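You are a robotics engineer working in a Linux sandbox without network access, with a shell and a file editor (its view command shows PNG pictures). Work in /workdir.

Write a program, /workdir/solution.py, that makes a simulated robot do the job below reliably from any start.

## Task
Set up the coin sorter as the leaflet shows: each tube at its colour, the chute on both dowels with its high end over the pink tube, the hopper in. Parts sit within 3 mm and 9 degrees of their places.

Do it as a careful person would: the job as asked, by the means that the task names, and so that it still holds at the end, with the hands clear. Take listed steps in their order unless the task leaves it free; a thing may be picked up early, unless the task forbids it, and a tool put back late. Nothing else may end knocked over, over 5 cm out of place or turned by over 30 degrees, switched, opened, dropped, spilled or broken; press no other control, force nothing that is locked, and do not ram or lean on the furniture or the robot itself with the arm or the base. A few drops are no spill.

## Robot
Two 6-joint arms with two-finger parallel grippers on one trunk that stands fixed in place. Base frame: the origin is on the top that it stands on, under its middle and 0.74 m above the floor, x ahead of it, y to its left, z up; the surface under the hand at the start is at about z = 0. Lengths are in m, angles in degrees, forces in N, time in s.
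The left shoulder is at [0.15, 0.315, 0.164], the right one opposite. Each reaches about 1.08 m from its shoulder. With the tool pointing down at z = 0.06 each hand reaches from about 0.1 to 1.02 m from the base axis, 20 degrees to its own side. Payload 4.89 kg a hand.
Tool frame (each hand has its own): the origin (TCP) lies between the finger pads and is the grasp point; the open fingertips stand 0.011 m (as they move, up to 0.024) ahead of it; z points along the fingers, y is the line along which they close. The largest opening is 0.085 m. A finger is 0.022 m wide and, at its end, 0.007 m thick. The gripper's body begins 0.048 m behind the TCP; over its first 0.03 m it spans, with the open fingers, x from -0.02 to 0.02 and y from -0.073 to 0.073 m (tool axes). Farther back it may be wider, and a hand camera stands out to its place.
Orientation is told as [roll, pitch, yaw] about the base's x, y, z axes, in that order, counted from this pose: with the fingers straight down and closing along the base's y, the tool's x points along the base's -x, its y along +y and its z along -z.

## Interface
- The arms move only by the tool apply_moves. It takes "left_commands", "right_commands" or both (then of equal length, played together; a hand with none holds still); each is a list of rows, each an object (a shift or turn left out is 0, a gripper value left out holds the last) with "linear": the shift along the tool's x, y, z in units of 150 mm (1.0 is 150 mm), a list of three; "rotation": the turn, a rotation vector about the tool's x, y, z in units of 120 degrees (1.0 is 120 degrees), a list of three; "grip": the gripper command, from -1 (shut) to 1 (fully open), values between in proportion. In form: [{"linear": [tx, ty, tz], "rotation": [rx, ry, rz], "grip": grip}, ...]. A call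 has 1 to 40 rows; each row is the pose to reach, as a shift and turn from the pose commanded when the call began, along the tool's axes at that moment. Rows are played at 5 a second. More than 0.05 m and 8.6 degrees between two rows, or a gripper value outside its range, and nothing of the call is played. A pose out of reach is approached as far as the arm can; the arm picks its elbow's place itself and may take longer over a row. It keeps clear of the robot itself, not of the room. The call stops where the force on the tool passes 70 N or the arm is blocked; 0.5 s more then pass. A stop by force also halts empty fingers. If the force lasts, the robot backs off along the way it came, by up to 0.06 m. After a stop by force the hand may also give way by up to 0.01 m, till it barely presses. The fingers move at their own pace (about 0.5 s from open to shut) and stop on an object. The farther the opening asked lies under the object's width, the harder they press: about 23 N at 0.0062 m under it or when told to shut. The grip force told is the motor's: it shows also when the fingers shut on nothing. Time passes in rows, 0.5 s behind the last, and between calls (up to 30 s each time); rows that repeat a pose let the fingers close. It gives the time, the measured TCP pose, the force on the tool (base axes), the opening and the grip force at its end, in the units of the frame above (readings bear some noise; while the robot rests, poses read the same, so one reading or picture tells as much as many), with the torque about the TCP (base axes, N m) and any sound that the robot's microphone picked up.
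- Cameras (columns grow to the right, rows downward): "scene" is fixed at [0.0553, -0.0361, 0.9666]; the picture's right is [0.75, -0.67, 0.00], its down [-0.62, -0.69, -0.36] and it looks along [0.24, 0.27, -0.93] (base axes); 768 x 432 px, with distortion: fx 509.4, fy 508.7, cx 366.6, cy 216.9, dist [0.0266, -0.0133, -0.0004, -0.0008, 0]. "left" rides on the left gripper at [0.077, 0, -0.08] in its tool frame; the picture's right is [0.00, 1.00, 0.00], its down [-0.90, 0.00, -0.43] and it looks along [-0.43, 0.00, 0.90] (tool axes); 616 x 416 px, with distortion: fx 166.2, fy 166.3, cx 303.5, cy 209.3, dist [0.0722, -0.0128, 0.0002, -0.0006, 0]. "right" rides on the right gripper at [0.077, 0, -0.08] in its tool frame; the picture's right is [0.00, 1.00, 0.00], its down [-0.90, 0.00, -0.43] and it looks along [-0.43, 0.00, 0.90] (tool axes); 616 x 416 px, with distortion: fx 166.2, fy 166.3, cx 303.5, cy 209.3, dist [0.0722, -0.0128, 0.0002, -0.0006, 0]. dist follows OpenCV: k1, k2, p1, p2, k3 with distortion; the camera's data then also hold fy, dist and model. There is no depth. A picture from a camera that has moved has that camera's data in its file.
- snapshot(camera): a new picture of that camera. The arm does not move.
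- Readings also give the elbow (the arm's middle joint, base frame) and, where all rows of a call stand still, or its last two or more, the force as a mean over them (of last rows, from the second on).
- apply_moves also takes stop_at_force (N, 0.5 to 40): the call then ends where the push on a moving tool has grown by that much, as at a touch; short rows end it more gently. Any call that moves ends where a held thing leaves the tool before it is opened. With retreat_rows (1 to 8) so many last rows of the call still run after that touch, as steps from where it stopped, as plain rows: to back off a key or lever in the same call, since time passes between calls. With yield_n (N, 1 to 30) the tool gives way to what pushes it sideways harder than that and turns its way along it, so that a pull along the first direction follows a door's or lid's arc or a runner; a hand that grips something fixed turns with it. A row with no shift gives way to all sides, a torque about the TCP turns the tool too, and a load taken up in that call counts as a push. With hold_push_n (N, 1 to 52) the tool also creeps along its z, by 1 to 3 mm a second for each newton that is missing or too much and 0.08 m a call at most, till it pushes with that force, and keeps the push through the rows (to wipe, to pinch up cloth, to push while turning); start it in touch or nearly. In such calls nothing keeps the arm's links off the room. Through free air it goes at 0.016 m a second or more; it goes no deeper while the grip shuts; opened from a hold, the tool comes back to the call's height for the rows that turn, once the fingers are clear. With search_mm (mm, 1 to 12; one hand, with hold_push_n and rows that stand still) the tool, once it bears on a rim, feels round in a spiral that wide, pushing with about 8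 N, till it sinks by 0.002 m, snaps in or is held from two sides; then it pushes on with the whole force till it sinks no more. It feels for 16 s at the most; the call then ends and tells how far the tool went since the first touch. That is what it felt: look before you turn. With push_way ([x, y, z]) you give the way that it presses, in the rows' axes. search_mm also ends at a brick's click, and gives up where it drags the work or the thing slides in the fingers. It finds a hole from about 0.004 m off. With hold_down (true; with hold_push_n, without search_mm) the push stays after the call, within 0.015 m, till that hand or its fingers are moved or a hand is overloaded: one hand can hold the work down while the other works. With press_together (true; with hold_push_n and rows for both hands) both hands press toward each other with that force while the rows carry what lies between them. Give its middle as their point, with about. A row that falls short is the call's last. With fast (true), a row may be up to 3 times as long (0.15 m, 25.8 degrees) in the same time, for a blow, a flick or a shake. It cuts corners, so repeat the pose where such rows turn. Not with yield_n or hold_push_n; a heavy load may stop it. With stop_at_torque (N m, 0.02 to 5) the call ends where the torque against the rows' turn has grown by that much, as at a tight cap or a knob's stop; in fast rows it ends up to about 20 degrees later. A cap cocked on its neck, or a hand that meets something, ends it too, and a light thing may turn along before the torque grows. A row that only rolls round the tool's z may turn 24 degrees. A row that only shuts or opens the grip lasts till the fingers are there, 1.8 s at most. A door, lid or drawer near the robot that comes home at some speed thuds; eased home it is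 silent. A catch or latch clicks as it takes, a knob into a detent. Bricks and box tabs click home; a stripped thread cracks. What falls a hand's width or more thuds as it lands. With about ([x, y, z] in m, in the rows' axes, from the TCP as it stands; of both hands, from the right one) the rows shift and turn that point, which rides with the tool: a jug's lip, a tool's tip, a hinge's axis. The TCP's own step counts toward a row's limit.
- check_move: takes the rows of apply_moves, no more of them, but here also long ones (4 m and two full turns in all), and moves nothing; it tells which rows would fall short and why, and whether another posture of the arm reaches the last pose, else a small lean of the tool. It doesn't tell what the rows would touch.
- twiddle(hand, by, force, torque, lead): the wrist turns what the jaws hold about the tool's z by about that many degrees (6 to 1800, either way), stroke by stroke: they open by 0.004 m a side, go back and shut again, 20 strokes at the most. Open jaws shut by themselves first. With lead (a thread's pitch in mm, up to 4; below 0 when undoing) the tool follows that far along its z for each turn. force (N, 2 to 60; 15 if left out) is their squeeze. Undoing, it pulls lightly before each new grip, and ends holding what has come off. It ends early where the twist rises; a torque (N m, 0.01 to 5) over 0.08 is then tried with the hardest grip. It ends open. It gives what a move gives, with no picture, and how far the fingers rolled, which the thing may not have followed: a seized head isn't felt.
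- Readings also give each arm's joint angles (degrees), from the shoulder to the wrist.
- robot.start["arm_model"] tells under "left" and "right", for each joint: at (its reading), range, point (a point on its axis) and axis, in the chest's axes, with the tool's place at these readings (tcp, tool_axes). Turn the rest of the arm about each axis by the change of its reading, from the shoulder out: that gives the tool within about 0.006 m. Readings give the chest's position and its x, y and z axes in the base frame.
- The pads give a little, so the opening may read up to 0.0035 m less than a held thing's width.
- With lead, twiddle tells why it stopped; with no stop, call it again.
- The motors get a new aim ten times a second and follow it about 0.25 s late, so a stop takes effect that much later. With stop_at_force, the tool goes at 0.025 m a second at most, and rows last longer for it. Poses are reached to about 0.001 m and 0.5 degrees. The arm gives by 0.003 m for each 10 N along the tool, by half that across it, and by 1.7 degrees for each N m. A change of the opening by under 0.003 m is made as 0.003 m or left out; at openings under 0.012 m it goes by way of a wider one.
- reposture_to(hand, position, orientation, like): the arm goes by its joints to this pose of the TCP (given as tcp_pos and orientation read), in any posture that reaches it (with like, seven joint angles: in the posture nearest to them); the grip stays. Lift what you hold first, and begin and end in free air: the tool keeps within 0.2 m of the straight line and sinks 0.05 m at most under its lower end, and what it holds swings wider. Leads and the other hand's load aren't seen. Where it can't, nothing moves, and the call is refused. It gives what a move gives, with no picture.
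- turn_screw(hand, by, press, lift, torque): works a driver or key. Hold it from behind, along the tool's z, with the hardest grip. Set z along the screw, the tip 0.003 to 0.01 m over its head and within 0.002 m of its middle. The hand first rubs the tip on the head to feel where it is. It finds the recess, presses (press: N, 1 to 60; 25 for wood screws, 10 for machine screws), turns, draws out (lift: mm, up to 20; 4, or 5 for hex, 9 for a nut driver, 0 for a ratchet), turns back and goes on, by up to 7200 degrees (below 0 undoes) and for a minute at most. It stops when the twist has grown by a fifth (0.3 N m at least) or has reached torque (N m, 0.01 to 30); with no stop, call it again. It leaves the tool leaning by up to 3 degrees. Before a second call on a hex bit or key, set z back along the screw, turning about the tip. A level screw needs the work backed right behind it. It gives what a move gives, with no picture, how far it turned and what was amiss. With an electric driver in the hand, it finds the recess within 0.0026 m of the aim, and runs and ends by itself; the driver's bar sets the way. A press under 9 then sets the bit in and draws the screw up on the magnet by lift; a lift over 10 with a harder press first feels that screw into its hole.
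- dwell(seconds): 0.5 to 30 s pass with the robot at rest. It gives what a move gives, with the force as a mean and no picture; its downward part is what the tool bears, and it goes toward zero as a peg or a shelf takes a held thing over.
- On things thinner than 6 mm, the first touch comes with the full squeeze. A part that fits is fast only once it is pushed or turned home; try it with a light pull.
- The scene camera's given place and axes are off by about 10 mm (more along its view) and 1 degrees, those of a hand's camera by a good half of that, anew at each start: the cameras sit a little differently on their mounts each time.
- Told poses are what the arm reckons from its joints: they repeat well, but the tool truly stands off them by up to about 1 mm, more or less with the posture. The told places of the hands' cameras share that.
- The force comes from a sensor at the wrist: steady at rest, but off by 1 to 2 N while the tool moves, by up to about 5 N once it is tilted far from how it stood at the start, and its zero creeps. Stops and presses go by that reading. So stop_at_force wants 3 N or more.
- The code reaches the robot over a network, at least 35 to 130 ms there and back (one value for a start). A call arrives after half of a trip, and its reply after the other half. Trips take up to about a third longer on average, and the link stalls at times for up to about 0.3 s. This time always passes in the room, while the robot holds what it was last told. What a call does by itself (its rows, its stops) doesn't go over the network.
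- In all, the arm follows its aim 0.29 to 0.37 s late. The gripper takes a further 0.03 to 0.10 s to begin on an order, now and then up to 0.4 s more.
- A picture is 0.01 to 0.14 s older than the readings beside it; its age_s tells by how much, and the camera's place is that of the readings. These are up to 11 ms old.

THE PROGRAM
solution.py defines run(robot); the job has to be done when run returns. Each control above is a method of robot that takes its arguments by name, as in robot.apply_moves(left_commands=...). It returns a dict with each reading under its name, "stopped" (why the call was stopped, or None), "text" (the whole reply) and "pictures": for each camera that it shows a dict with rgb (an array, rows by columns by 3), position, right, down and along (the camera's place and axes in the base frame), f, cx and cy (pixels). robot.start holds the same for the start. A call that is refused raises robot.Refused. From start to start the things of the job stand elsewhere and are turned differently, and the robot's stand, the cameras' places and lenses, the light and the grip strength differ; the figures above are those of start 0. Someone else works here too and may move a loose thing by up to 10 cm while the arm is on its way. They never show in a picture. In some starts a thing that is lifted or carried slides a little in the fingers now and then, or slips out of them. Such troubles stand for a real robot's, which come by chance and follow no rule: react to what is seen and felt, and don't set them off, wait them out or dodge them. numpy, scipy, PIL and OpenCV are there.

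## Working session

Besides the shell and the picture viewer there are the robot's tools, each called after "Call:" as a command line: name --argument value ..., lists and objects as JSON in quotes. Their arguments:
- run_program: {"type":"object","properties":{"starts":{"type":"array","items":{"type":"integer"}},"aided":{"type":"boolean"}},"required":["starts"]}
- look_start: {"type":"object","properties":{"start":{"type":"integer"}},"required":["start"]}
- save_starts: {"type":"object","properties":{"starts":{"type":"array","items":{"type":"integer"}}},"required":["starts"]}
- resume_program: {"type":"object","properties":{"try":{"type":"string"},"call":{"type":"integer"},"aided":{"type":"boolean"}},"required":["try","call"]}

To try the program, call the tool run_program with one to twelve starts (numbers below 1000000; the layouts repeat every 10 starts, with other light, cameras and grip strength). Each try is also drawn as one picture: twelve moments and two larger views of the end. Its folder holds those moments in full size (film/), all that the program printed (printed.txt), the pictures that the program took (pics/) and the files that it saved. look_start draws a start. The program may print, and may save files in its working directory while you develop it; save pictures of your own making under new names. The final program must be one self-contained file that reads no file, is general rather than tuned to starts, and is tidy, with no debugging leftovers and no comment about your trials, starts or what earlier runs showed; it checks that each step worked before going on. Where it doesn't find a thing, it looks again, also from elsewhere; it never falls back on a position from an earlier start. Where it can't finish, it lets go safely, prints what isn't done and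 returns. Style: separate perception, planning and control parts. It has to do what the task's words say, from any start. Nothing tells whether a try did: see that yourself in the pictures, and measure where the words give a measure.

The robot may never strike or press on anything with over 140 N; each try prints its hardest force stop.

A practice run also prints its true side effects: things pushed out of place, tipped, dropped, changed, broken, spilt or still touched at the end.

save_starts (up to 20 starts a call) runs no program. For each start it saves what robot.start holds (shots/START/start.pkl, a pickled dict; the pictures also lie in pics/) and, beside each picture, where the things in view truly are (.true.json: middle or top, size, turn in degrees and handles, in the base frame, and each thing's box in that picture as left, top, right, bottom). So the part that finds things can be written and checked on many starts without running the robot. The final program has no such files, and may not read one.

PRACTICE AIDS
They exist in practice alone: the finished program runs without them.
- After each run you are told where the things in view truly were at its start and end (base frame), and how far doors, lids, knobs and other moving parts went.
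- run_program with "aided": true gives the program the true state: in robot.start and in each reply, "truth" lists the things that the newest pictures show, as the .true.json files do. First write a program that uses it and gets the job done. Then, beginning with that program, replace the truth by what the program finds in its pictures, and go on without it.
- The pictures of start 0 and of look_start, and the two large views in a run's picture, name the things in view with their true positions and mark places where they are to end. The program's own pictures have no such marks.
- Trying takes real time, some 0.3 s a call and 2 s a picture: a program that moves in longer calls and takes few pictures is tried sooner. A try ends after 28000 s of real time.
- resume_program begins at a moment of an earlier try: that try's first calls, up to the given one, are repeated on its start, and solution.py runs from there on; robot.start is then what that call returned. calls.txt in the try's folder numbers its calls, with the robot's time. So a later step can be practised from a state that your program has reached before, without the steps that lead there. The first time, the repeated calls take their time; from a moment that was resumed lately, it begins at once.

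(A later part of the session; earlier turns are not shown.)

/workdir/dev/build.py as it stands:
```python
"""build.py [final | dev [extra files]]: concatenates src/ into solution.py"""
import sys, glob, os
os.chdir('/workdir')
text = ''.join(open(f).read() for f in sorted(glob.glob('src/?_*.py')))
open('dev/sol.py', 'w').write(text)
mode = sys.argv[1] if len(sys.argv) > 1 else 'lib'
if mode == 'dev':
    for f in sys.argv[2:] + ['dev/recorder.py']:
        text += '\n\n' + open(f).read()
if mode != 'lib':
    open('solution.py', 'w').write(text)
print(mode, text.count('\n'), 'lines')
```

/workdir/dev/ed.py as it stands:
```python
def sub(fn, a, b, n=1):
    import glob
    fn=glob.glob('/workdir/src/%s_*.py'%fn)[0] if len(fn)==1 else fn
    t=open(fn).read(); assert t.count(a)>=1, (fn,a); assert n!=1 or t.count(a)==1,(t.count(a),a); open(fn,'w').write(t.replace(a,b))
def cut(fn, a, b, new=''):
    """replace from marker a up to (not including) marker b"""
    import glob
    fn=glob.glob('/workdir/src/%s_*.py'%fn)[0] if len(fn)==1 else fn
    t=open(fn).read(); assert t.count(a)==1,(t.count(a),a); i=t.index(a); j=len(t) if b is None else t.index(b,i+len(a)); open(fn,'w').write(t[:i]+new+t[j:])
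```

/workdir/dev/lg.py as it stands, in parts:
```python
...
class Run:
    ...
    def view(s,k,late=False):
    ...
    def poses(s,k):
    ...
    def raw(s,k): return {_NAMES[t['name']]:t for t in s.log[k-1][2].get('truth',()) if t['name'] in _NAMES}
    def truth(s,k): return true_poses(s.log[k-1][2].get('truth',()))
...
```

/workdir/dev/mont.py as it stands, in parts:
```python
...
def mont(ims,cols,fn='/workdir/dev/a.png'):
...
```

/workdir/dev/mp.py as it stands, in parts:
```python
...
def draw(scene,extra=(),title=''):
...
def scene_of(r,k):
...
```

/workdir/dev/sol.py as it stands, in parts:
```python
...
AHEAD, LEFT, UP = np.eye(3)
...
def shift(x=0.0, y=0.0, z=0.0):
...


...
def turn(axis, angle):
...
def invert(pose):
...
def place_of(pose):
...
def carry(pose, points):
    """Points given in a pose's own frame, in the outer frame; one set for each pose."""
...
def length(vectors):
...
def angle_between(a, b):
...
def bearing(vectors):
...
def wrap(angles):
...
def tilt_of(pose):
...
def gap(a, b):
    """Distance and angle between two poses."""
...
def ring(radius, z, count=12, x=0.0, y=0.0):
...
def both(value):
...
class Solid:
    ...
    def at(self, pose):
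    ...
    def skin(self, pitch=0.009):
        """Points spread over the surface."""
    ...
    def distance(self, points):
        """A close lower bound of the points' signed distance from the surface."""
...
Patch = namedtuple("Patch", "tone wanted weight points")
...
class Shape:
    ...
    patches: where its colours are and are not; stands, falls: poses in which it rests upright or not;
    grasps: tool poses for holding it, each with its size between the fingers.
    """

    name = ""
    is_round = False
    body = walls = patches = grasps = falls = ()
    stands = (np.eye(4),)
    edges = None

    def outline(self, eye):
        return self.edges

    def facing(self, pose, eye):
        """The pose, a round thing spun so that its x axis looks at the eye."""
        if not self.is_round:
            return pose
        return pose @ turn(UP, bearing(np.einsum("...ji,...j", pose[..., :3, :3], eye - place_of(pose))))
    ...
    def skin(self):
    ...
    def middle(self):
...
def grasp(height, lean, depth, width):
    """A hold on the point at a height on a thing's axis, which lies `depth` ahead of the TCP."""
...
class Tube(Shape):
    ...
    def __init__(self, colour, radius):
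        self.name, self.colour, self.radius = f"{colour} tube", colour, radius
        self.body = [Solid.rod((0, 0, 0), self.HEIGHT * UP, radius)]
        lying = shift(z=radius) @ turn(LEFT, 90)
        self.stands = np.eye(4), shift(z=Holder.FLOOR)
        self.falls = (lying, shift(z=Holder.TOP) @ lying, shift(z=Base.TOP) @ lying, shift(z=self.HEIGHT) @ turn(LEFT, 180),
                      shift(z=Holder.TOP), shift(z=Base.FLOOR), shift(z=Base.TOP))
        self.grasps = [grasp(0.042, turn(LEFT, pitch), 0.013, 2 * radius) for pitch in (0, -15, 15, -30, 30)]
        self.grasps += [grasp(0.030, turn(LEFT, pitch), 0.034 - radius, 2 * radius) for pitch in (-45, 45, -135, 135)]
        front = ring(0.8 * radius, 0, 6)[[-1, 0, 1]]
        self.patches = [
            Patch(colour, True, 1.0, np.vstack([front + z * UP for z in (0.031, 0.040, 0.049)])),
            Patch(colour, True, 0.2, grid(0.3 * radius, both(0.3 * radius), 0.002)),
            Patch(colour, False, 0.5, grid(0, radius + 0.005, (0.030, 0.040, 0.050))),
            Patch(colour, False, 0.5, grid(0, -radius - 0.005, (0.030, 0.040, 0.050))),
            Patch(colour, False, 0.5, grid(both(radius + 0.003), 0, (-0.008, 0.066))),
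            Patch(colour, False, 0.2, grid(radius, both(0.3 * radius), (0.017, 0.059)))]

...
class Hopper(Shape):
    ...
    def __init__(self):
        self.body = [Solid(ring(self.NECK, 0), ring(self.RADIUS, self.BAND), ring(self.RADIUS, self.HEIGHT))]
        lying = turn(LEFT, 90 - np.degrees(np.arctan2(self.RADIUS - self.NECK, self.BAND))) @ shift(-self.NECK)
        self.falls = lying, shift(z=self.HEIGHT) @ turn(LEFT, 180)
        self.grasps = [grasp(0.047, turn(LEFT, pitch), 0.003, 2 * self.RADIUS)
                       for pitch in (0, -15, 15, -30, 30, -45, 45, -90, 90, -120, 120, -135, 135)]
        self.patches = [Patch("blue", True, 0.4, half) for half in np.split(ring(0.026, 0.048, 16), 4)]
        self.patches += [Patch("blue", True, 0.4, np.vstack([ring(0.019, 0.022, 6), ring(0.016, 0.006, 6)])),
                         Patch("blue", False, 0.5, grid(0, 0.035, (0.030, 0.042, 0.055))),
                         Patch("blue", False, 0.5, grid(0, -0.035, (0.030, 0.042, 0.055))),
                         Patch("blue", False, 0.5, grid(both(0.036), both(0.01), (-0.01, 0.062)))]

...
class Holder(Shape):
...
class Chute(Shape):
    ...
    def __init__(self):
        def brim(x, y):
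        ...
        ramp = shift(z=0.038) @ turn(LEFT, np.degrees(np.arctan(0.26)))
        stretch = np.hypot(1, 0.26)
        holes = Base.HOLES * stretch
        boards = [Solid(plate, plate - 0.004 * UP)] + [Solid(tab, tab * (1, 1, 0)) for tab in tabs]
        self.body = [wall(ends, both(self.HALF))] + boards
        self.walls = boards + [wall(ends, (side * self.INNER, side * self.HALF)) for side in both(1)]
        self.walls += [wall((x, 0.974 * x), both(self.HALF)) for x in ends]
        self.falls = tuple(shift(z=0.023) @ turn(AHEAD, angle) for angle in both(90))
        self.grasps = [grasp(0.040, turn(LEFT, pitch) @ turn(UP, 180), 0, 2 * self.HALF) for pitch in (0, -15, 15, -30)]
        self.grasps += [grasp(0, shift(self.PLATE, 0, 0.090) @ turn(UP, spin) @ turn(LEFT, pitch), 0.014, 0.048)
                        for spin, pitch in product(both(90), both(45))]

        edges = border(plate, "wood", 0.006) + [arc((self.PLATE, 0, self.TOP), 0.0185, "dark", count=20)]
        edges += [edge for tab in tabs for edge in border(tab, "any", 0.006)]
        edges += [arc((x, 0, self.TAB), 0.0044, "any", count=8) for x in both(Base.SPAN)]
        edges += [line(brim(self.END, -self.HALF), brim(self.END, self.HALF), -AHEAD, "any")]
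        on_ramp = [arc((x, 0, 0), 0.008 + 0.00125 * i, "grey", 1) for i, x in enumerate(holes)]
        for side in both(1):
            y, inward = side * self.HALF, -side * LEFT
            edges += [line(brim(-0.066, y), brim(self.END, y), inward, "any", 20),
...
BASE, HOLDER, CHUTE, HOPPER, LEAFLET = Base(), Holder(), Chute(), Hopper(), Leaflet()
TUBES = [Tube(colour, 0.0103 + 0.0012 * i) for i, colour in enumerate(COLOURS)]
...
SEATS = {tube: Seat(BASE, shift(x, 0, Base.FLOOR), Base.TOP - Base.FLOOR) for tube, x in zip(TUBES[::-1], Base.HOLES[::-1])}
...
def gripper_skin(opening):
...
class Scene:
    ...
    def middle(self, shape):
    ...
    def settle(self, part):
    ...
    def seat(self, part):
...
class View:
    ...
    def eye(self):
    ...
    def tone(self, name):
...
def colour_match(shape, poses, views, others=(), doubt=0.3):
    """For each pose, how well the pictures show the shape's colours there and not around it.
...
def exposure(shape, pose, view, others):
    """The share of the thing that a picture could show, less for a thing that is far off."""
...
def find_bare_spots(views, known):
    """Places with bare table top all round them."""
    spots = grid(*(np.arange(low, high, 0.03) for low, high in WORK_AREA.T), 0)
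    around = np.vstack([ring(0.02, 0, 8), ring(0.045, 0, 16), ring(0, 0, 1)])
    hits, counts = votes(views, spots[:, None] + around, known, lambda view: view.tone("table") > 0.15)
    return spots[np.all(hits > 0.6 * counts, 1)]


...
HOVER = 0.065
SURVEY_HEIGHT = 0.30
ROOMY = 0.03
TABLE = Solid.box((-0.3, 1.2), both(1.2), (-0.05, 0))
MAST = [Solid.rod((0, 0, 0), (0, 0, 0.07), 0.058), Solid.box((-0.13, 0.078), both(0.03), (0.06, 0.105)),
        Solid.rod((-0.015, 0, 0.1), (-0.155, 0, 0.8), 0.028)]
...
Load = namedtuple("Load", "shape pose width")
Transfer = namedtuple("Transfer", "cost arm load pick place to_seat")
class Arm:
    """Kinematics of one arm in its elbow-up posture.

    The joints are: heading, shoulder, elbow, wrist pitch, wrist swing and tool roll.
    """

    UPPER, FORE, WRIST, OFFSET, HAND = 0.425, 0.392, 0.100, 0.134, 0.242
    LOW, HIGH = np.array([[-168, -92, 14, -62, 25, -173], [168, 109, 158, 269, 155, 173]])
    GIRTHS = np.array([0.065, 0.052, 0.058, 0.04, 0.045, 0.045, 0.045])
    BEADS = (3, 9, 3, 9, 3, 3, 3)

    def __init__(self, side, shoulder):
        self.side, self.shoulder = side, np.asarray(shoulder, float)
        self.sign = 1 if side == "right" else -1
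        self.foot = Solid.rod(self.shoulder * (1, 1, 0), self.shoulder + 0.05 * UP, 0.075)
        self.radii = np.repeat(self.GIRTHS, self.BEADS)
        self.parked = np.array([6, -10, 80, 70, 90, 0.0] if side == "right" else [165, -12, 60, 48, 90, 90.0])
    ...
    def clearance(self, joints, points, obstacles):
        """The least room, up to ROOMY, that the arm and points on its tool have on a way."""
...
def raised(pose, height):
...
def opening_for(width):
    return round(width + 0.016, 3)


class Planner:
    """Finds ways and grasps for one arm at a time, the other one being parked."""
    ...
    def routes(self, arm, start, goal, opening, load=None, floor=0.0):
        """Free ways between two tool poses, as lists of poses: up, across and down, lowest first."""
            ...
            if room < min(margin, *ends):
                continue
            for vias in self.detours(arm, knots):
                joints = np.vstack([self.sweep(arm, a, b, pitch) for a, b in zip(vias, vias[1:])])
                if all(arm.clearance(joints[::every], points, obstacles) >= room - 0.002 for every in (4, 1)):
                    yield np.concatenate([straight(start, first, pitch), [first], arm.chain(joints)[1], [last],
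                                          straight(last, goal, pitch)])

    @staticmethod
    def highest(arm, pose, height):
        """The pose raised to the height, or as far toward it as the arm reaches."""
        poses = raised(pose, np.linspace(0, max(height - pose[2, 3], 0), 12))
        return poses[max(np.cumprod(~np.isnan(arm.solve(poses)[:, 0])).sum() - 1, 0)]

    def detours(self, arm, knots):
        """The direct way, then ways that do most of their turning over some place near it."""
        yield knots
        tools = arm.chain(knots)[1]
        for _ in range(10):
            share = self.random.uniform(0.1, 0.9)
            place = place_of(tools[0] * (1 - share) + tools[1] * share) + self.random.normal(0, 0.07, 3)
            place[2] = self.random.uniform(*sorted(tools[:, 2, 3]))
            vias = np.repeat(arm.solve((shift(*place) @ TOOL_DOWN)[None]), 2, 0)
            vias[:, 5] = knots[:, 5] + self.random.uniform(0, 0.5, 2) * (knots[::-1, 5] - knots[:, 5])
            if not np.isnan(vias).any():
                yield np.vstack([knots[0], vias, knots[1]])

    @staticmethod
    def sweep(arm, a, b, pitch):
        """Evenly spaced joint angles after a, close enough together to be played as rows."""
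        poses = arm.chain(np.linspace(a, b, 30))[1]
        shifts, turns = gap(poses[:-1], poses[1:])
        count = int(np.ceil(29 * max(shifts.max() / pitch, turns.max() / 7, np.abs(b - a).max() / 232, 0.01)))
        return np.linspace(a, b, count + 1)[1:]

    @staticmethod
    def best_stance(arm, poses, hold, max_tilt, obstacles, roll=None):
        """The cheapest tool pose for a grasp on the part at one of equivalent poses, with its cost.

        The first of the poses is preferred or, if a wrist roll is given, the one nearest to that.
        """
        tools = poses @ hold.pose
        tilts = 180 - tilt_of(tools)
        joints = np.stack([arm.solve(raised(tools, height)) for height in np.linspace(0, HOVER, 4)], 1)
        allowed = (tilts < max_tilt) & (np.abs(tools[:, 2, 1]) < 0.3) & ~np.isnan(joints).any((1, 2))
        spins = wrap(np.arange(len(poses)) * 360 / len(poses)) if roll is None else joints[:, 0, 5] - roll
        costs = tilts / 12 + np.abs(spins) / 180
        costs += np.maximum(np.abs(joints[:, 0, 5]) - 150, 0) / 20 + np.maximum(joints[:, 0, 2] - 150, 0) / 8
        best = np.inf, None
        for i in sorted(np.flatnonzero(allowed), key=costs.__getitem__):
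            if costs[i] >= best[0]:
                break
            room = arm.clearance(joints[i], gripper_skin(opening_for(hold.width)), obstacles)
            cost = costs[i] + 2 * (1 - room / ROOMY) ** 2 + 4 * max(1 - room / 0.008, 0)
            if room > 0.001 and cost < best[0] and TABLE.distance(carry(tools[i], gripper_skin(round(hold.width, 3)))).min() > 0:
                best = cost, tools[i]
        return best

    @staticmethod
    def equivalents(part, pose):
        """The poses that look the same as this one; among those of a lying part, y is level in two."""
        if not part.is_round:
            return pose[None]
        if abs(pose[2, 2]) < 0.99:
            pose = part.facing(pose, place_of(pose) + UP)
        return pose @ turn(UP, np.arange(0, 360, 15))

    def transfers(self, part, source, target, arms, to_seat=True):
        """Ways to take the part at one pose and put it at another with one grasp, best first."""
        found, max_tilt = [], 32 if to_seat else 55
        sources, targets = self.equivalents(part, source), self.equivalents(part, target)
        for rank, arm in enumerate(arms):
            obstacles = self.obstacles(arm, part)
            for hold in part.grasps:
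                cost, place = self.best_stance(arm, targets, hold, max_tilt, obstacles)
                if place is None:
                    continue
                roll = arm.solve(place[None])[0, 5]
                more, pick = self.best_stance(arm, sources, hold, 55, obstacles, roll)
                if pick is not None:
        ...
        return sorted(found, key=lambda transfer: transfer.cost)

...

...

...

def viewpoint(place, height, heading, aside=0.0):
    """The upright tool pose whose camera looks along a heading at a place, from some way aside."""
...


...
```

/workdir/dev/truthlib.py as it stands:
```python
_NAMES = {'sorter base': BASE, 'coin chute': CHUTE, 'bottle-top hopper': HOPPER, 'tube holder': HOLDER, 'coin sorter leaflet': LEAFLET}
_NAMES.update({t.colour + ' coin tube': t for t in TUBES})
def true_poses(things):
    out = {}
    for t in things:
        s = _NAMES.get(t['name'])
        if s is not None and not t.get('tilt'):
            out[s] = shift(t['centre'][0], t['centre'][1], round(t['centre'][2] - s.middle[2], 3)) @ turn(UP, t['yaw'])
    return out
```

View /workdir/dev/a.png

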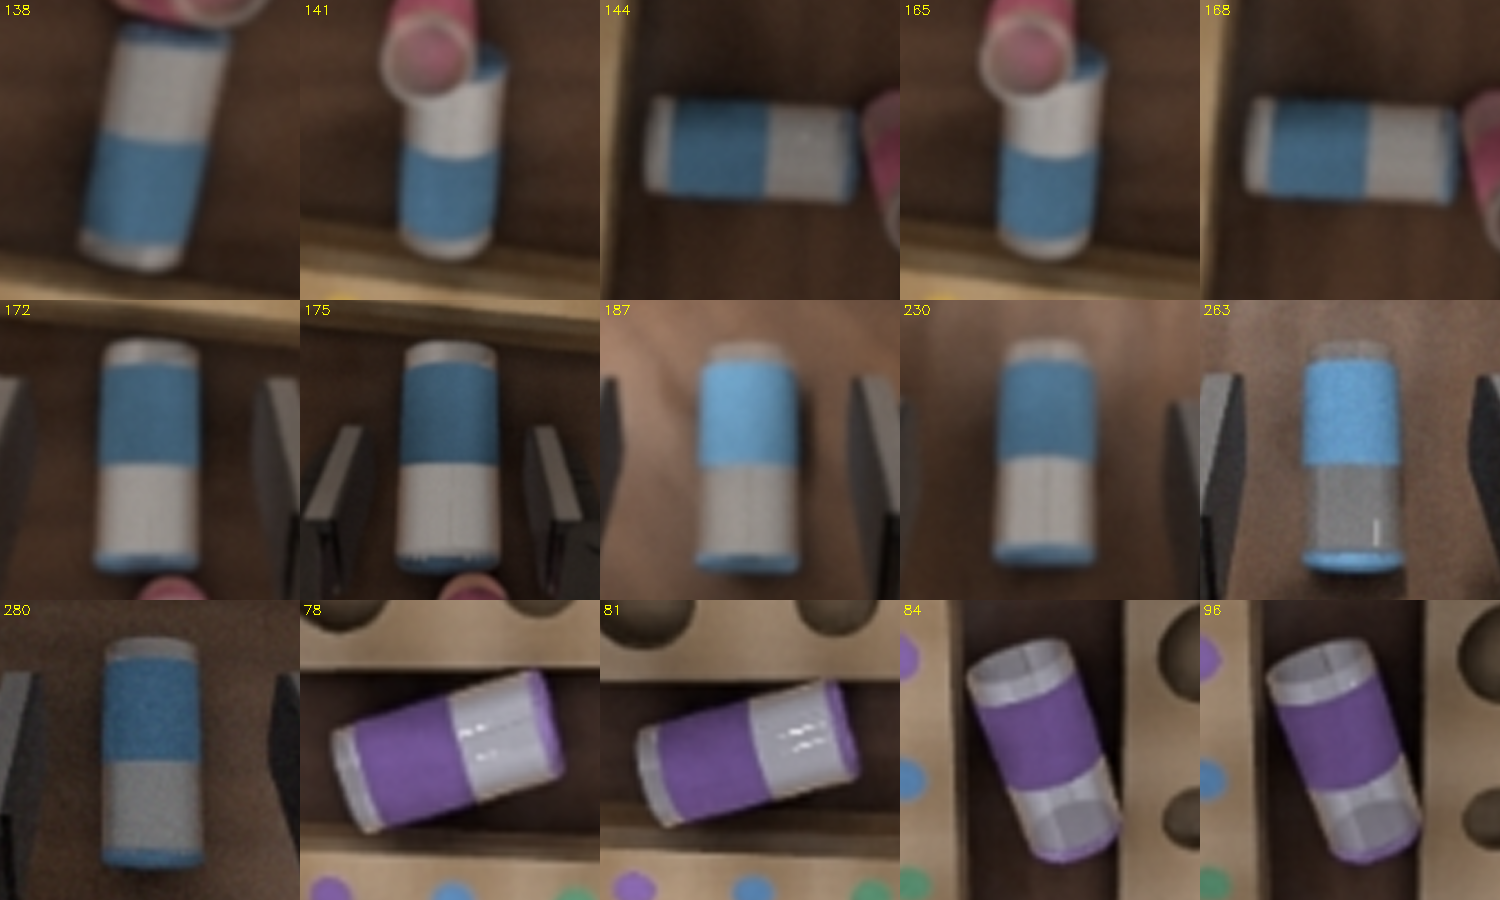

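```bash
cd /workdir/dev
python - <<'E'
from ed import *
sub('d','GIRTHS = np.array([0.065, 0.052, 0.058, 0.04, 0.045, 0.045, 0.045])','GIRTHS = np.array([0.065, 0.052, 0.06, 0.06, 0.072, 0.065, 0.045])')
sub('b','''        self.grasps += [grasp(0.030, turn(LEFT, pitch), 0.034 - radius, 2 * radius) for pitch in (-45, 45, -135, 135)]
''','''        self.grasps += [grasp(0.030, turn(LEFT, pitch), 0.034 - radius, 2 * radius) for pitch in (-45, 45, -135, 135)]
        self.grasps += [grasp(height, turn(LEFT, pitch), 0.0267 - radius, 2 * radius)
                        for height, pitch in product((0.030, 0.012, 0.048), both(90))]
        self.grasps += [grasp(0.030, turn(AHEAD, roll) @ shift(aside), 0.0213 - radius, self.HEIGHT)
                        for aside, roll in product((0, -0.005, 0.005), both(90))]
''')
sub('b','''        self.stands = np.eye(4), shift(z=Holder.FLOOR)
''','''        self.stands, self.laid = (np.eye(4), shift(z=Holder.FLOOR)), lying
''')
sub('b','''        self.grasps = [grasp(0.047, turn(LEFT, pitch), 0.003, 2 * self.RADIUS)
                       for pitch in (0, -15, 15, -30, 30, -45, 45, -90, 90, -120, 120, -135, 135)]
''','''        self.laid = shift(z=self.RADIUS) @ turn(LEFT, 90)
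        self.grasps = [grasp(0.047, turn(LEFT, pitch), 0.003, 2 * self.RADIUS) for pitch in (0, -15, 15, -30, 30, -45, 45, -75, 75)]
        self.grasps += [grasp(0.038, turn(LEFT, pitch), 0.009, 2 * self.RADIUS) for pitch in both(135)]
''')
sub('b','''        self.grasps = [grasp(0.040, turn(LEFT, pitch) @ turn(UP, 180), 0, 2 * self.HALF) for pitch in (0, -15, 15, -30)]
''','''        self.laid = self.falls[0]
        self.grasps = [grasp(0.040, turn(LEFT, pitch) @ turn(UP, 180), 0, 2 * self.HALF) for pitch in (0, -15, 15, -30)]
''')
sub('b','''    edges = None
''','''    edges = laid = None
''')
cut('d','    @staticmethod\n    def best_stance','def viewpoint(','''    @staticmethod
    def equivalents(part, pose):
        """The poses that look the same as this one; among those of a lying part, y is level in two."""
        if not part.is_round:
            return pose[None]
        if abs(pose[2, 2]) < 0.99:
            pose = part.facing(pose, place_of(pose) + UP)
        return pose @ turn(UP, np.arange(0, 360, 15))

    def best_stance(self, arm, load, pose, max_tilt=MAX_TILT, roll=None):
        """The cheapest tool pose for holding a part at a pose, with its cost.

        A round part is best left unspun or, if a wrist roll is given, spun to suit that.
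        """
        tools = self.equivalents(load.shape, pose) @ invert(load.pose)
        spins = wrap(np.arange(len(tools)) * 360 / len(tools))
        allowed = (180 - tilt_of(tools) < max_tilt) & (np.abs(tools[:, 2, 1]) < 0.3)
        if not allowed.any():
            return np.inf, None
        tools, spins = tools[allowed], spins[allowed]
        joints = np.stack([arm.solve(raised(tools, height)) for height in np.linspace(0, HOVER, 4)], 1)
        costs = (180 - tilt_of(tools)) / 12 + np.abs(spins if roll is None else joints[:, 0, 5] - roll) / 180
        costs += np.maximum(np.abs(joints[:, 0, 5]) - 150, 0) / 20 + np.maximum(joints[:, 0, 2] - 150, 0) / 8
        best, obstacles = (np.inf, None), self.obstacles(arm, load.shape)
        for i in sorted(np.flatnonzero(~np.isnan(joints).any((1, 2))), key=costs.__getitem__):
            if costs[i] >= best[0]:
                break
            if carry(tools[i], gripper_skin(round(load.width, 3)))[:, 2].min() > 0:
                room = arm.clearance(joints[i], gripper_skin(opening_for(load.width)), obstacles)
                cost = costs[i] + 2 * (1 - room / ROOMY) ** 2 + 4 * max(1 - room / 0.008, 0)
                if room > 0.001 and cost < best[0]:
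                    best = cost, tools[i]
        return best

    def can_descend(self, arm, load, pick):
        joints = arm.solve(raised(pick, np.linspace(0, HOVER, 4)))
        return arm.clearance(joints, gripper_skin(opening_for(load.width)), self.obstacles(arm, load.shape)) > 0

    def free_places(self, part, rest, near, count=12):
        """Poses in which the part would rest on bare table with room round it, the nearest first."""
        spots, places = self.scene.spots, []
        headings = np.arange(0, 1 if part.is_round and tilt_of(rest) < 1 else 360, 45)
        spun = turn(UP, headings) @ shift(*-carry(rest, part.middle) * (1, 1, 0)) @ rest
        solids = self.scene.solids(part) + self.scene.clutter + MAST + [arm.foot for arm in self.arms]
        for spot in spots[np.argsort(length(spots - near))]:
            if len(places) == count or any(length(spot - taken) < 0.05 for taken, _ in places):
                continue
            points = carry(shift(*spot) @ spun, part.skin[::7])
            room = np.min([solid.distance(points).min(1) for solid in solids], 0)
            overhang = length(points[:, :, None, :2] - spots[:, :2]).min(2).max(1)
            if np.any((room > 0.03) & (overhang < 0.05)):
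                places.append((spot, shift(*spot) @ spun[(room > 0.03) & (overhang < 0.05)]))
        return [pose for _, poses in places for pose in poses]

    def resting_places(self, arm, load, tool):
        """Poses on bare table at which a held part can be put down, standing if that can be done."""
        for rest in (np.eye(4), load.shape.laid):
            places = self.free_places(load.shape, rest, place_of(tool))
            stances = sorted((self.best_stance(arm, load, pose, MAX_TILT + 5) for pose in places), key=lambda stance: stance[0])
            yield from (place @ load.pose for _, place in stances[:5] if place is not None)

    def moves(self, part, arms):
        """Transfers for the part, best first: to its seat, else to where it can be taken there from, and so on.

        A fallen part is thus stood up on the way, and first laid in the open if it has to be.
        """
        source = self.scene.poses[part]
        holds = [(arm, Load(part, invert(hold.pose), hold.width)) for arm in arms for hold in part.grasps]
        takeable = [i for i, hold in enumerate(holds) if self.best_stance(*hold, source)[1] is not None]
        goals = [(0.0, self.scene.seat(part))]
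        for rest in (np.eye(4), part.laid, None):
            to_seat = rest is not None and tilt_of(rest) < 1
            options = sorted(((cost + onward, i, place) for (onward, pose), i in product(goals, range(len(holds)))
                              for cost, place in [self.best_stance(*holds[i], pose, SEAT_TILT if to_seat else MAX_TILT)]
                              if place is not None), key=lambda option: option[0])
            transfers = []
            for cost, i, place in [option for option in options if option[1] in takeable][:10]:
                arm, load = holds[i]
                more, pick = self.best_stance(arm, load, source, roll=arm.solve(place[None])[0, 5])
                transfers.append(Transfer(cost + more + 1.5 * arms.index(arm), arm, load, pick, place, to_seat))
            yield from sorted(transfers, key=lambda transfer: transfer.cost)[:6]
            if rest is not None:
                onward = {i: cost for cost, i, _ in options[::-1]}
                places = [pose for pose in self.free_places(part, rest, place_of(source))
                          if gap(pose, source)[0] > 0.03 or angle_between(pose[:3, 2], source[:3, 2]) > 30]
                goals = [(min((cost + self.best_stance(*holds[i], pose)[0] for i, cost in onward.items()), default=np.inf), pose)
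                         for pose in places]
                goals = sorted((goal for goal in goals if np.isfinite(goal[0])), key=lambda goal: goal[0])[:12]


''')
sub('d','''ROOMY = 0.03
''','''ROOMY = 0.03
SEAT_TILT, MAX_TILT = 32, 55
''')
sub('c','''    return spots[np.all(hits > 0.6 * counts, 1)]''','''    covered = np.any([solid.distance(spots[:, None] + around) < 0.025 for solid in known], 0)
    return spots[np.all((hits > 0.6 * counts) | covered, 1)]''')
sub('c','''    """Places with bare table top all round them."""''','''    """Places with nothing but table top and known things all round them."""''')
E
python build.py
cat > pt2.py <<'E'
"random falls: does the planner get the part home?"
from mp import *
import time
def fresh_scene(name):
    r=Run(name); k=[k for k in sorted(r.by) if len(r.by[k].get('state',{}).get('spots',()))][0]
    sc=scene_of(r,k); views=[r.view(j,True) for j in sorted(r.by) if j<k and r.by[j]['side']==r.by[k]['side']]
    for v in views: v.robot_solids+=MAST
    sc.spots=find_bare_spots(views,sc.solids())
    st=r.start; arms=[Arm(side,np.array(st['chest position'])+st['arm_model'][side]['point'][0]) for side in ('right','left')]
    return sc,arms
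def solve(sc,pl,arms,part):
    chain=[]
    for _ in range(5):
        for x in pl.moves(part,arms):
            if next(pl.routes(x.arm,raised(x.pick,HOVER),raised(x.place,HOVER),x.load.width,x.load),None) is not None: break
        else: return chain,False
        chain.append('%s%d/%d(%.0f%s)'%(x.arm.side[0],round(180-tilt_of(x.pick)),round(180-tilt_of(x.place)),x.cost,'e' if part in TUBES and x.load.width==0.06 else ''))
        sc.poses[part]=x.place@x.load.pose
        if part is HOPPER and abs(tilt_of(sc.poses[part])-90)<3:
            p=sc.poses[part]; sc.poses[part]=shift(*carry(p,part.middle)*(1,1,0))@turn(UP,bearing(p[:,2]))@shift(-0.03)@part.falls[0]
        if x.to_seat: return chain,True
    return chain,False
def fall(sc,part,rnd,arms,rest):
    a,b=sc.middle(part),carry(sc.seat(part),part.middle)
    solids=sc.solids(part)+MAST+[x.foot for x in arms]
    while True:
        p=(a+rnd.random()*(b-a)+rnd.normal(0,0.035,3))*(1,1,0)
        pose=shift(*p)@turn(UP,rnd.uniform(0,360))@shift(*-carry(rest,part.middle)*(1,1,0))@rest
        if min(s.distance(carry(pose,part.skin)).min() for s in solids)<0: continue
        if abs(pose[2,2])<0.1 and part.is_round and rnd.random()<0.7:
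            d=np.cross(pose[:3,2],UP)*rnd.choice([-1,1])*0.001
            for _ in range(int(rnd.uniform(0,120))):
                if min(s.distance(carry(shift(*d)@pose,part.skin)).min() for s in solids)<0: break
                pose=shift(*d)@pose
        return pose
if __name__=='__main__':
    rnd=np.random.default_rng(int(sys.argv[1])); ims=[]; kinds=sys.argv[2]; n=bad=0
    for name in sys.argv[3:]:
        sc,arms=fresh_scene(name); pl=Planner(sc,arms); extra=[]; im0=copy(sc); im0.poses=dict(sc.poses)
        for part in SEATS:
            home=sc.poses[part]
            if part.name.split()[-1][0] in kinds:
              for rest in ([part.falls[0]]*2 if part in TUBES else list(part.falls)*2):
                sc.poses[part]=home; pose=fall(sc,part,rnd,arms,rest); sc.poses[part]=pose; t=time.time()
                chain,ok=solve(sc,pl,arms,part); n+=1; bad+=not ok
                print(name,part.name,carry(pose,part.middle).round(3),'%.0f %.0f'%(bearing(pose[:,2]),tilt_of(pose)),ok,*chain,'%.0fs'%(time.time()-t),flush=True)
                extra.append((carry(pose,part.skin),(0,0,255) if ok else (255,0,255)))
            sc.settle(part)
        ims.append(draw(im0,extra,name))
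    mont(ims,2); print(bad,'of',n)
E
timeout 550 python pt2.py 1 t 017_start7 017_start8
```

```text
lib 1740 lines
017_start7 purple tube [0.244 0.175 0.015] 112 90 False 6s
017_start7 purple tube [0.25  0.165 0.015] 119 90 True r30/0(18e) r45/45(9) r0/0(1) 10s
017_start7 blue tube [0.269 0.123 0.014] 58 90 True r0/0(13e) r45/45(9) r0/0(1) 10s
017_start7 blue tube [0.278 0.119 0.014] 69 90 True r0/0(12e) r45/45(9) r0/0(1) 11s
017_start7 green tube [0.3   0.219 0.013] 77 90 True r0/0(12e) r45/45(9) r0/0(0) 9s
017_start7 green tube [0.251 0.463 0.013] -148 90 True r0/0(9e) l45/45(10) r0/0(0) 8s
017_start7 yellow tube [0.292 0.181 0.012] 88 90 True r0/0(13e) r45/45(8) r0/0(1) 10s
017_start7 yellow tube [0.294 0.166 0.012] -98 90 True r0/0(12e) l45/45(10) r0/0(0) 9s
017_start7 pink tube [0.271 0.281 0.01 ] -13 90 True r0/0(9) l45/45(10) r0/0(1) 8s
017_start7 pink tube [0.281 0.256 0.01 ] -4 90 True r0/0(9) r45/45(8) r0/0(1) 8s
017_start8 purple tube [0.15  0.264 0.015] -91 90 True r0/0(11e) l45/45(10) r0/0(1) 13s
017_start8 purple tube [0.184 0.336 0.015] -142 90 True r0/0(10e) l45/45(10) r0/0(1) 13s
017_start8 blue tube [0.142 0.056 0.014] -158 90 True l0/0(13) l45/45(10) r0/0(0) 12s
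017_start8 blue tube [0.114 0.087 0.014] 162 90 True l0/0(11) l45/45(10) r0/0(0) 12s
017_start8 green tube [0.059 0.312 0.013] -144 90 True r45/45(9) r0/0(0) 5s
017_start8 green tube [0.126 0.223 0.013] -133 90 True r0/0(8) l45/45(10) r0/0(0) 11s
017_start8 yellow tube [0.187 0.011 0.012] -128 90 True r0/0(9) r45/45(9) r0/0(0) 11s
017_start8 yellow tube [0.123 0.035 0.012] 21 90 True r45/45(11) l0/0(2) 5s
017_start8 pink tube [-0.003  0.155  0.01 ] 96 90 True l0/0(10) r45/45(8) r0/0(0) 8s
017_start8 pink tube [0.166 0.28  0.01 ] -60 90 False 4s
2 of 20
```

```bash
cd /workdir/dev; python - <<'E'
from ed import *
sub('b','product((0.030, 0.012, 0.048), both(90))','product((0.030, 0.015, 0.045, 0.002, 0.058), both(90))')
sub('b','product((0, -0.005, 0.005), both(90))','product((0, -0.004, 0.004, -0.008, 0.008), both(90))')
sub('d','return round(width + 0.016, 3)','return round(width + 0.011, 3)')
E
python build.py; (timeout 570 python pt2.py 1 t 017_start7 017_start8 014_start3 014_start5 > /tmp/o1 &  timeout 570 python pt2.py 2 hc 017_start7 017_start8 014_start3 014_start5 > /tmp/o2; wait); grep -v True /tmp/o1; cat /tmp/o2
```

```text
lib 1740 lines
017_start7 purple tube [0.244 0.175 0.015] 112 90 False 8s
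017_start8 pink tube [0.166 0.28  0.01 ] -60 90 False 6s
2 of 40
017_start7 chute [0.376 0.475 0.023] -38 90 False 9s
017_start7 chute [0.361 0.439 0.023] -76 90 False 9s
017_start7 chute [0.321 0.385 0.023] -89 90 False 8s
017_start7 chute [0.344 0.505 0.023] 71 90 True l45/45(11) r0/0(0) 5s
017_start7 hopper [ 0.317 -0.099  0.024] 109 74 True r45/30(7) 0s
017_start7 hopper [ 0.351 -0.02   0.028] 67 180 True r45/45(16) l45/30(8) 8s
017_start7 hopper [0.3   0.001 0.024] 92 74 True r14/15(13) r44/30(6) 7s
017_start7 hopper [ 0.358 -0.025  0.028] 1 180 True r45/45(16) l45/30(8) 8s
017_start8 chute [0.348 0.437 0.023] 77 90 True l45/45(11) l0/0(3) 4s
017_start8 chute [0.297 0.484 0.023] 7 90 False 7s
017_start8 chute [0.312 0.447 0.023] -51 90 False 7s
017_start8 chute [0.264 0.484 0.023] -72 90 False 7s
017_start8 hopper [0.281 0.02  0.024] -54 74 True r32/45(11) r0/0(0) 5s
017_start8 hopper [ 0.245 -0.072  0.027] 16 180 True r45/45(16) r44/30(6) 9s
017_start8 hopper [ 0.3   -0.052  0.024] 16 74 True r32/45(7) r0/0(0) 6s
017_start8 hopper [ 0.304 -0.043  0.027] -32 180 True r45/45(16) r44/30(6) 8s
014_start3 chute [0.413 0.389 0.023] -58 90 False 9s
014_start3 chute [0.415 0.35  0.023] -177 90 False 9s
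014_start3 chute [0.4   0.37  0.023] 38 90 True l45/45(10) l0/0(2) 5s
014_start3 chute [0.391 0.375 0.023] -109 90 False 9s
014_start3 hopper [ 0.334 -0.029  0.024] -55 74 True r1/15(11) l44/30(8) 8s
014_start3 hopper [ 0.302 -0.072  0.028] 143 180 True r45/45(16) l45/30(8) 10s
014_start3 hopper [ 0.287 -0.034  0.024] -137 74 True r45/30(8) 0s
014_start3 hopper [ 0.216 -0.074  0.028] -38 180 True r45/45(16) r44/30(7) r0/0(0) 16s
014_start5 chute [0.284 0.447 0.023] -129 90 False 6s
014_start5 chute [0.259 0.432 0.023] -46 90 False 6s
014_start5 chute [0.358 0.384 0.023] 85 90 True l45/45(10) r0/0(1) 3s
014_start5 chute [0.322 0.443 0.023] -85 90 True l45/45(11) r0/0(0) 4s
014_start5 hopper [ 0.271 -0.101  0.024] 151 74 True r44/30(6) 0s
014_start5 hopper [ 0.288 -0.059  0.028] -170 180 True r45/45(16) l45/30(8) 11s
014_start5 hopper [ 0.258 -0.077  0.024] 115 74 True r44/30(7) 0s
014_start5 hopper [ 0.304 -0.048  0.028] -27 180 True r45/45(16) r44/30(6) 10s
11 of 32
```

```bash
cd /workdir/dev; python - <<'E'
from ed import *
sub('b','''        self.grasps += [grasp(0, shift(self.PLATE, 0, 0.090) @ turn(UP, spin) @ turn(LEFT, pitch), 0.014, 0.048)
                        for spin, pitch in product(both(90), both(45))]
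''','''        self.grasps += [grasp(0, shift(self.PLATE, 0, 0.090) @ turn(UP, spin) @ turn(LEFT, pitch), depth, 0.048)
                        for spin, (pitch, depth) in product(both(90), ((-45, 0.008), (45, 0.008), (-90, 0.006), (90, 0.006)))]
''')
sub('c','''lambda view: view.tone("table") > 0.15)''','''lambda view: view.tone("table") + view.tone("grey") > 0.15)''')
E
python build.py; timeout 570 python pt2.py 2 c 017_start7 017_start8 014_start3 014_start5 > /tmp/o2 & python - <<'E'
from pt2 import *
for name,part,p,h in (('017_start7',TUBES[4],(0.244,0.175),112),('017_start8',TUBES[0],(0.166,0.28),-60)):
    sc,arms=fresh_scene(name); pl=Planner(sc,arms)
    for q in SEATS:
        if q is part: break
        sc.settle(q)
    pose=shift(*p)@turn(UP,h)@shift(-0.03)@part.laid
    print(name,[(s.name,round(min(b.at(q).distance(carry(pose,part.skin)).min() for b in s.body),4)) for s,q in sc.poses.items() if s is not part and length(sc.middle(s)[:2]-p)<0.15], bearing(sc.poses[HOLDER][:,0]))
    out=[]
    for g,hold in enumerate(part.grasps):
        tools=pl.equivalents(part,pose)@hold.pose
        for t in tools[(180-tilt_of(tools)<55)&(abs(tools[:,2,1])<0.3)]:
            pts=carry(t,gripper_skin(opening_for(hold.width)))
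            out.append((round(min(s.distance(pts).min() for s in sc.solids(part)),4),g,round(180-tilt_of(t)),round(carry(t,gripper_skin(round(hold.width,3)))[:,2].min(),4)))
    print([tuple(map(float,o)) for o in sorted(out)[::-1][:8]])
E
wait; cat /tmp/o2
```

```text
lib 1740 lines
017_start7 [('base', np.float64(0.0342)), ('holder', np.float64(0.0006)), ('yellow tube', np.float64(0.0954)), ('pink tube', np.float64(0.0156))] -89.34641196160652
[(-0.0002, 15.0, 15.0, -0.0017), (-0.0016, 16.0, 15.0, -0.0017), (-0.0016, 11.0, 15.0, -0.0017), (-0.0021, 12.0, 15.0, -0.0017), (-0.0021, 11.0, 15.0, -0.0017), (-0.0021, 10.0, 15.0, -0.0017), (-0.0021, 9.0, 15.0, -0.0017), (-0.0022, 16.0, 0.0, 0.0036)]
017_start8 [('holder', np.float64(0.0007))] -89.36682690666345
[(0.0073, 16.0, 15.0, -0.0013), (0.0073, 15.0, 15.0, -0.0013), (0.0069, 15.0, 15.0, -0.0013), (0.0066, 16.0, 0.0, 0.003), (0.0066, 15.0, 0.0, 0.003), (0.0047, 16.0, 15.0, -0.0013), (0.0046, 8.0, 47.0, -0.0018), (0.0046, 7.0, 47.0, -0.0018)]
017_start7 chute [0.376 0.475 0.023] -38 90 True l0/0(9) l45/45(9) l0/0(2) 5s
017_start7 chute [0.361 0.439 0.023] -76 90 False 3s
017_start7 chute [0.321 0.385 0.023] -89 90 False 4s
017_start7 chute [0.344 0.505 0.023] 71 90 True l45/45(9) l0/0(2) 2s
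017_start8 chute [0.348 0.437 0.023] 77 90 True l45/45(10) l0/0(2) 3s
017_start8 chute [0.297 0.484 0.023] 7 90 False 3s
017_start8 chute [0.312 0.447 0.023] -51 90 True l0/0(9) l45/45(9) l0/0(2) 4s
017_start8 chute [0.264 0.484 0.023] -72 90 False 2s
014_start3 chute [0.415 0.436 0.023] 36 90 True l45/45(10) l0/0(2) 2s
014_start3 chute [0.401 0.464 0.023] 62 90 True l45/45(10) l0/0(2) 2s
014_start3 chute [0.413 0.412 0.023] -31 90 True l0/0(9) l45/45(10) l0/0(2) 5s
014_start3 chute [0.446 0.413 0.023] -74 90 False 3s
014_start5 chute [0.288 0.356 0.023] -53 90 True r0/0(8) l45/45(10) l0/0(2) 7s
014_start5 chute [0.297 0.491 0.023] -122 90 False 2s
014_start5 chute [0.277 0.514 0.023] -115 90 True r0/0(8) l45/45(10) l0/0(2) 4s
014_start5 chute [0.268 0.482 0.023] 159 90 False 3s
7 of 16
```

View /workdir/dev/a.png

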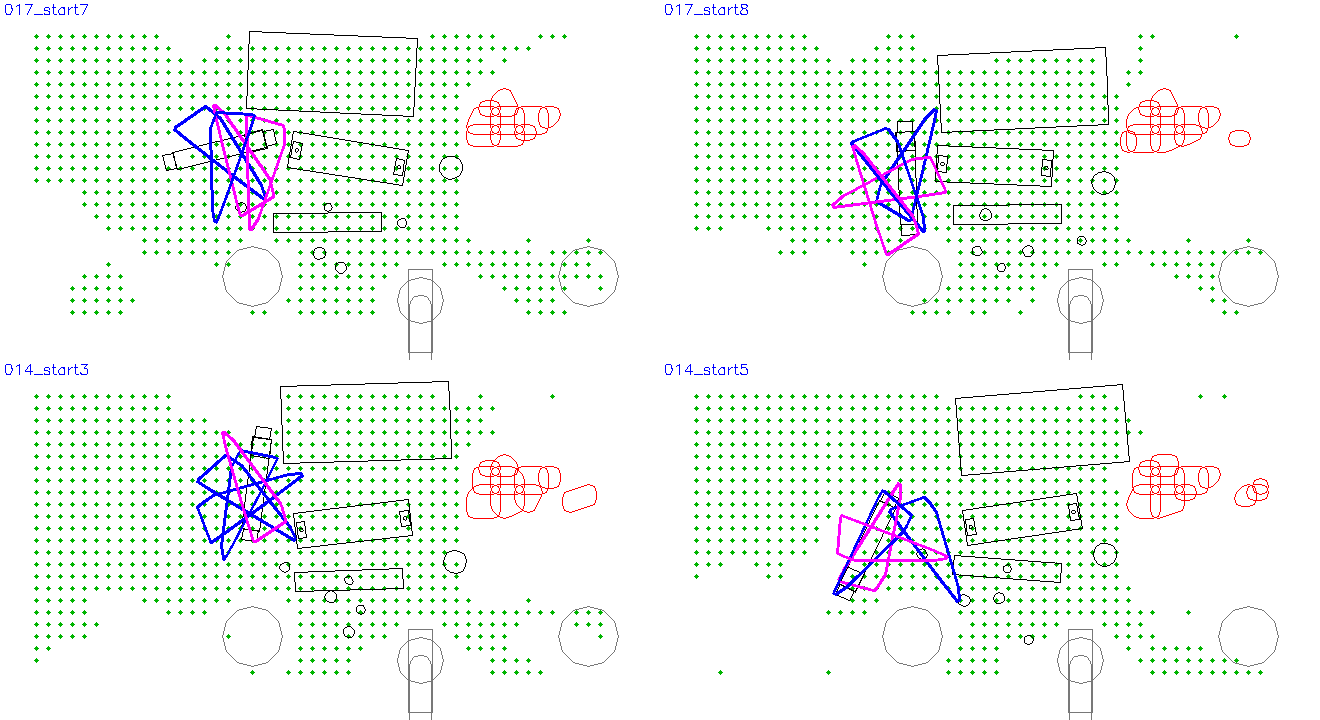

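```bash
cd /workdir/dev; python - <<'E'
from ed import *
sub('b','''(-90, 0.006), (90, 0.006)))]
''','''(-90, 0.006), (90, 0.006)))]
        for x, spin, roll in product((-0.012, 0.03), (0, 180), both(90)):
            height = brim(x - 0.011, 0)[2]
            self.grasps.append(grasp(height / 2, shift(x) @ turn(AHEAD, roll) @ turn(UP, spin), 0.001, height))
''')
E
python build.py; timeout 570 python pt2.py 2 c 017_start7 017_start8 014_start3 014_start5 > /tmp/o2 & python - <<'E'
from pt2 import *
for name,part,p,h in (('017_start8',TUBES[0],(0.166,0.28),-60),):
    sc,arms=fresh_scene(name); pl=Planner(sc,arms)
    for q in SEATS:
        if q is part: break
        sc.settle(q)
    pose=shift(*p)@turn(UP,h)@shift(-0.03)@part.laid; sc.poses[part]=pose
    for arm in arms:
      for g in (15,16):
        hold=part.grasps[g]; tools=pl.equivalents(part,pose)@hold.pose; t=tools[np.argmax(tilt_of(tools))]
        j=arm.solve(raised(t,np.linspace(0,HOVER,4))); print(arm.side,g,j[0].round(),[round(arm.clearance(j,gripper_skin(opening_for(hold.width)),[o]),3) for o in pl.obstacles(arm,part)][:16])
    print(list(pl.moves(part,arms)))
E
cat > t10.py <<'E'
from lg import *
import collections
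def variants(t):
    r=t.radius; front=ring(0.8*r,0,6)[[-1,0,1]]; pale=np.vstack([front+z*UP for z in (0.013,0.020)]); old=t.patches
    return {'old':old,'grey':old+[Patch('grey',True,0.3,pale)],'neg':old+[Patch('table',False,0.5,pale),Patch('wood',False,0.3,pale)]}
V={t:variants(t) for t in TUBES}; res=collections.defaultdict(list)
for name in ('017_start7','017_start8','014_start3','014_start5','013_start2'):
    r=Run(name)
    for k in sorted(r.by)[::2]:
        v=r.view(k,True); tp=r.truth(k); raw=r.raw(k); ld=r.by[k]['load']
        for t in TUBES:
            if t not in raw: continue
            others=[b.at(p) for s,p in tp.items() if s is not t for b in s.body]
            if raw[t]['tilt']==0: pose=tp[t]; kind='held' if ld and ld[0]==t.name else 'seated' if 0.016<pose[2,3]<0.02 else 'stand'; poses={kind:pose}
            elif raw[t]['tilt']==90 and raw[t]['centre'][2]<0.02:
                ps=[shift(*raw[t]['centre'][:2])@turn(UP,raw[t]['yaw']+a)@shift(-0.03)@t.laid for a in (90,-90)]
                t.patches=V[t]['old']; pose=ps[int(np.argmax(colour_match(t,np.array(ps),[v],others)))]; poses={'lying':pose,'reversed':pose@shift(z=0.08)@turn(LEFT,180)}
            else: continue
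            if exposure(t,pose,v,others)<0.4: continue
            for kind,p in poses.items():
                row=[]
                for n,pa in V[t].items(): t.patches=pa; row.append(colour_match(t,p[None],[v],others,0.65)[0])
                res[kind].append(row)
for kind,a in res.items():
    a=np.array(a); print(kind,len(a),*['%s p5 %.2f med %.2f p95 %.2f |'%(n,*np.percentile(a[:,i],[5,50,95])) for i,n in enumerate(V[t])])
E
python t10.py; wait; cat /tmp/o2
```

```text
lib 1743 lines
right 15 [ 72.  42.  80. 122.  90. 132.] [0.03, np.float64(-0.026), np.float64(-0.029), 0.03, 0.03, 0.03, 0.03, 0.03, 0.03, 0.03, 0.03, 0.03, 0.03, 0.03, 0.03, 0.03]
right 16 [ 72.  42.  80. 122.  90. -48.] [0.03, np.float64(0.011), np.float64(-0.001), 0.03, 0.03, 0.03, 0.03, 0.03, 0.03, 0.03, 0.03, 0.03, 0.03, 0.03, 0.03, 0.03]
left 15 [nan nan nan nan nan nan] [-inf, -inf, -inf, -inf, -inf, -inf, -inf, -inf, -inf, -inf, -inf, -inf, -inf, -inf, -inf, -inf]
left 16 [nan nan nan nan nan nan] [-inf, -inf, -inf, -inf, -inf, -inf, -inf, -inf, -inf, -inf, -inf, -inf, -inf, -inf, -inf, -inf]
[]
stand 292 old p5 0.72 med 0.84 p95 0.94 | grey p5 0.57 med 0.67 p95 0.78 | neg p5 0.78 med 0.87 p95 0.94 |
held 11 old p5 0.70 med 0.73 p95 0.78 | grey p5 0.56 med 0.59 p95 0.61 | neg p5 0.74 med 0.78 p95 0.82 |
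seated 212 old p5 0.33 med 0.76 p95 0.91 | grey p5 0.29 med 0.65 p95 0.82 | neg p5 0.42 med 0.78 p95 0.91 |
lying 23 old p5 0.83 med 0.97 p95 0.99 | grey p5 0.83 med 0.97 p95 0.98 | neg p5 0.87 med 0.98 p95 0.99 |
reversed 23 old p5 0.80 med 0.83 p95 0.96 | grey p5 0.72 med 0.79 p95 0.90 | neg p5 0.75 med 0.82 p95 0.94 |
017_start7 chute [0.376 0.475 0.023] -38 90 True l0/0(9) l45/45(9) l0/0(2) 5s
017_start7 chute [0.361 0.439 0.023] -76 90 False 3s
017_start7 chute [0.321 0.385 0.023] -89 90 True l0/0(11) l45/45(9) l0/0(2) 6s
017_start7 chute [0.344 0.505 0.023] 71 90 True l45/45(9) l0/0(2) 2s
017_start8 chute [0.348 0.437 0.023] 77 90 True l45/45(10) l0/0(2) 3s
017_start8 chute [0.297 0.484 0.023] 7 90 False 3s
017_start8 chute [0.312 0.447 0.023] -51 90 True l0/0(9) l45/45(9) l0/0(2) 5s
017_start8 chute [0.264 0.484 0.023] -72 90 False 2s
014_start3 chute [0.415 0.436 0.023] 36 90 True l45/45(10) l0/0(2) 2s
014_start3 chute [0.401 0.464 0.023] 62 90 True l45/45(10) l0/0(2) 2s
014_start3 chute [0.413 0.412 0.023] -31 90 True r0/0(9) l45/45(10) l0/0(2) 5s
014_start3 chute [0.446 0.413 0.023] -74 90 False 3s
014_start5 chute [0.288 0.356 0.023] -53 90 True r0/0(8) l45/45(10) l0/0(2) 7s
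014_start5 chute [0.297 0.491 0.023] -122 90 False 2s
014_start5 chute [0.277 0.514 0.023] -115 90 True r0/0(8) l45/45(10) l0/0(2) 4s
014_start5 chute [0.268 0.482 0.023] 159 90 False 3s
6 of 16
```

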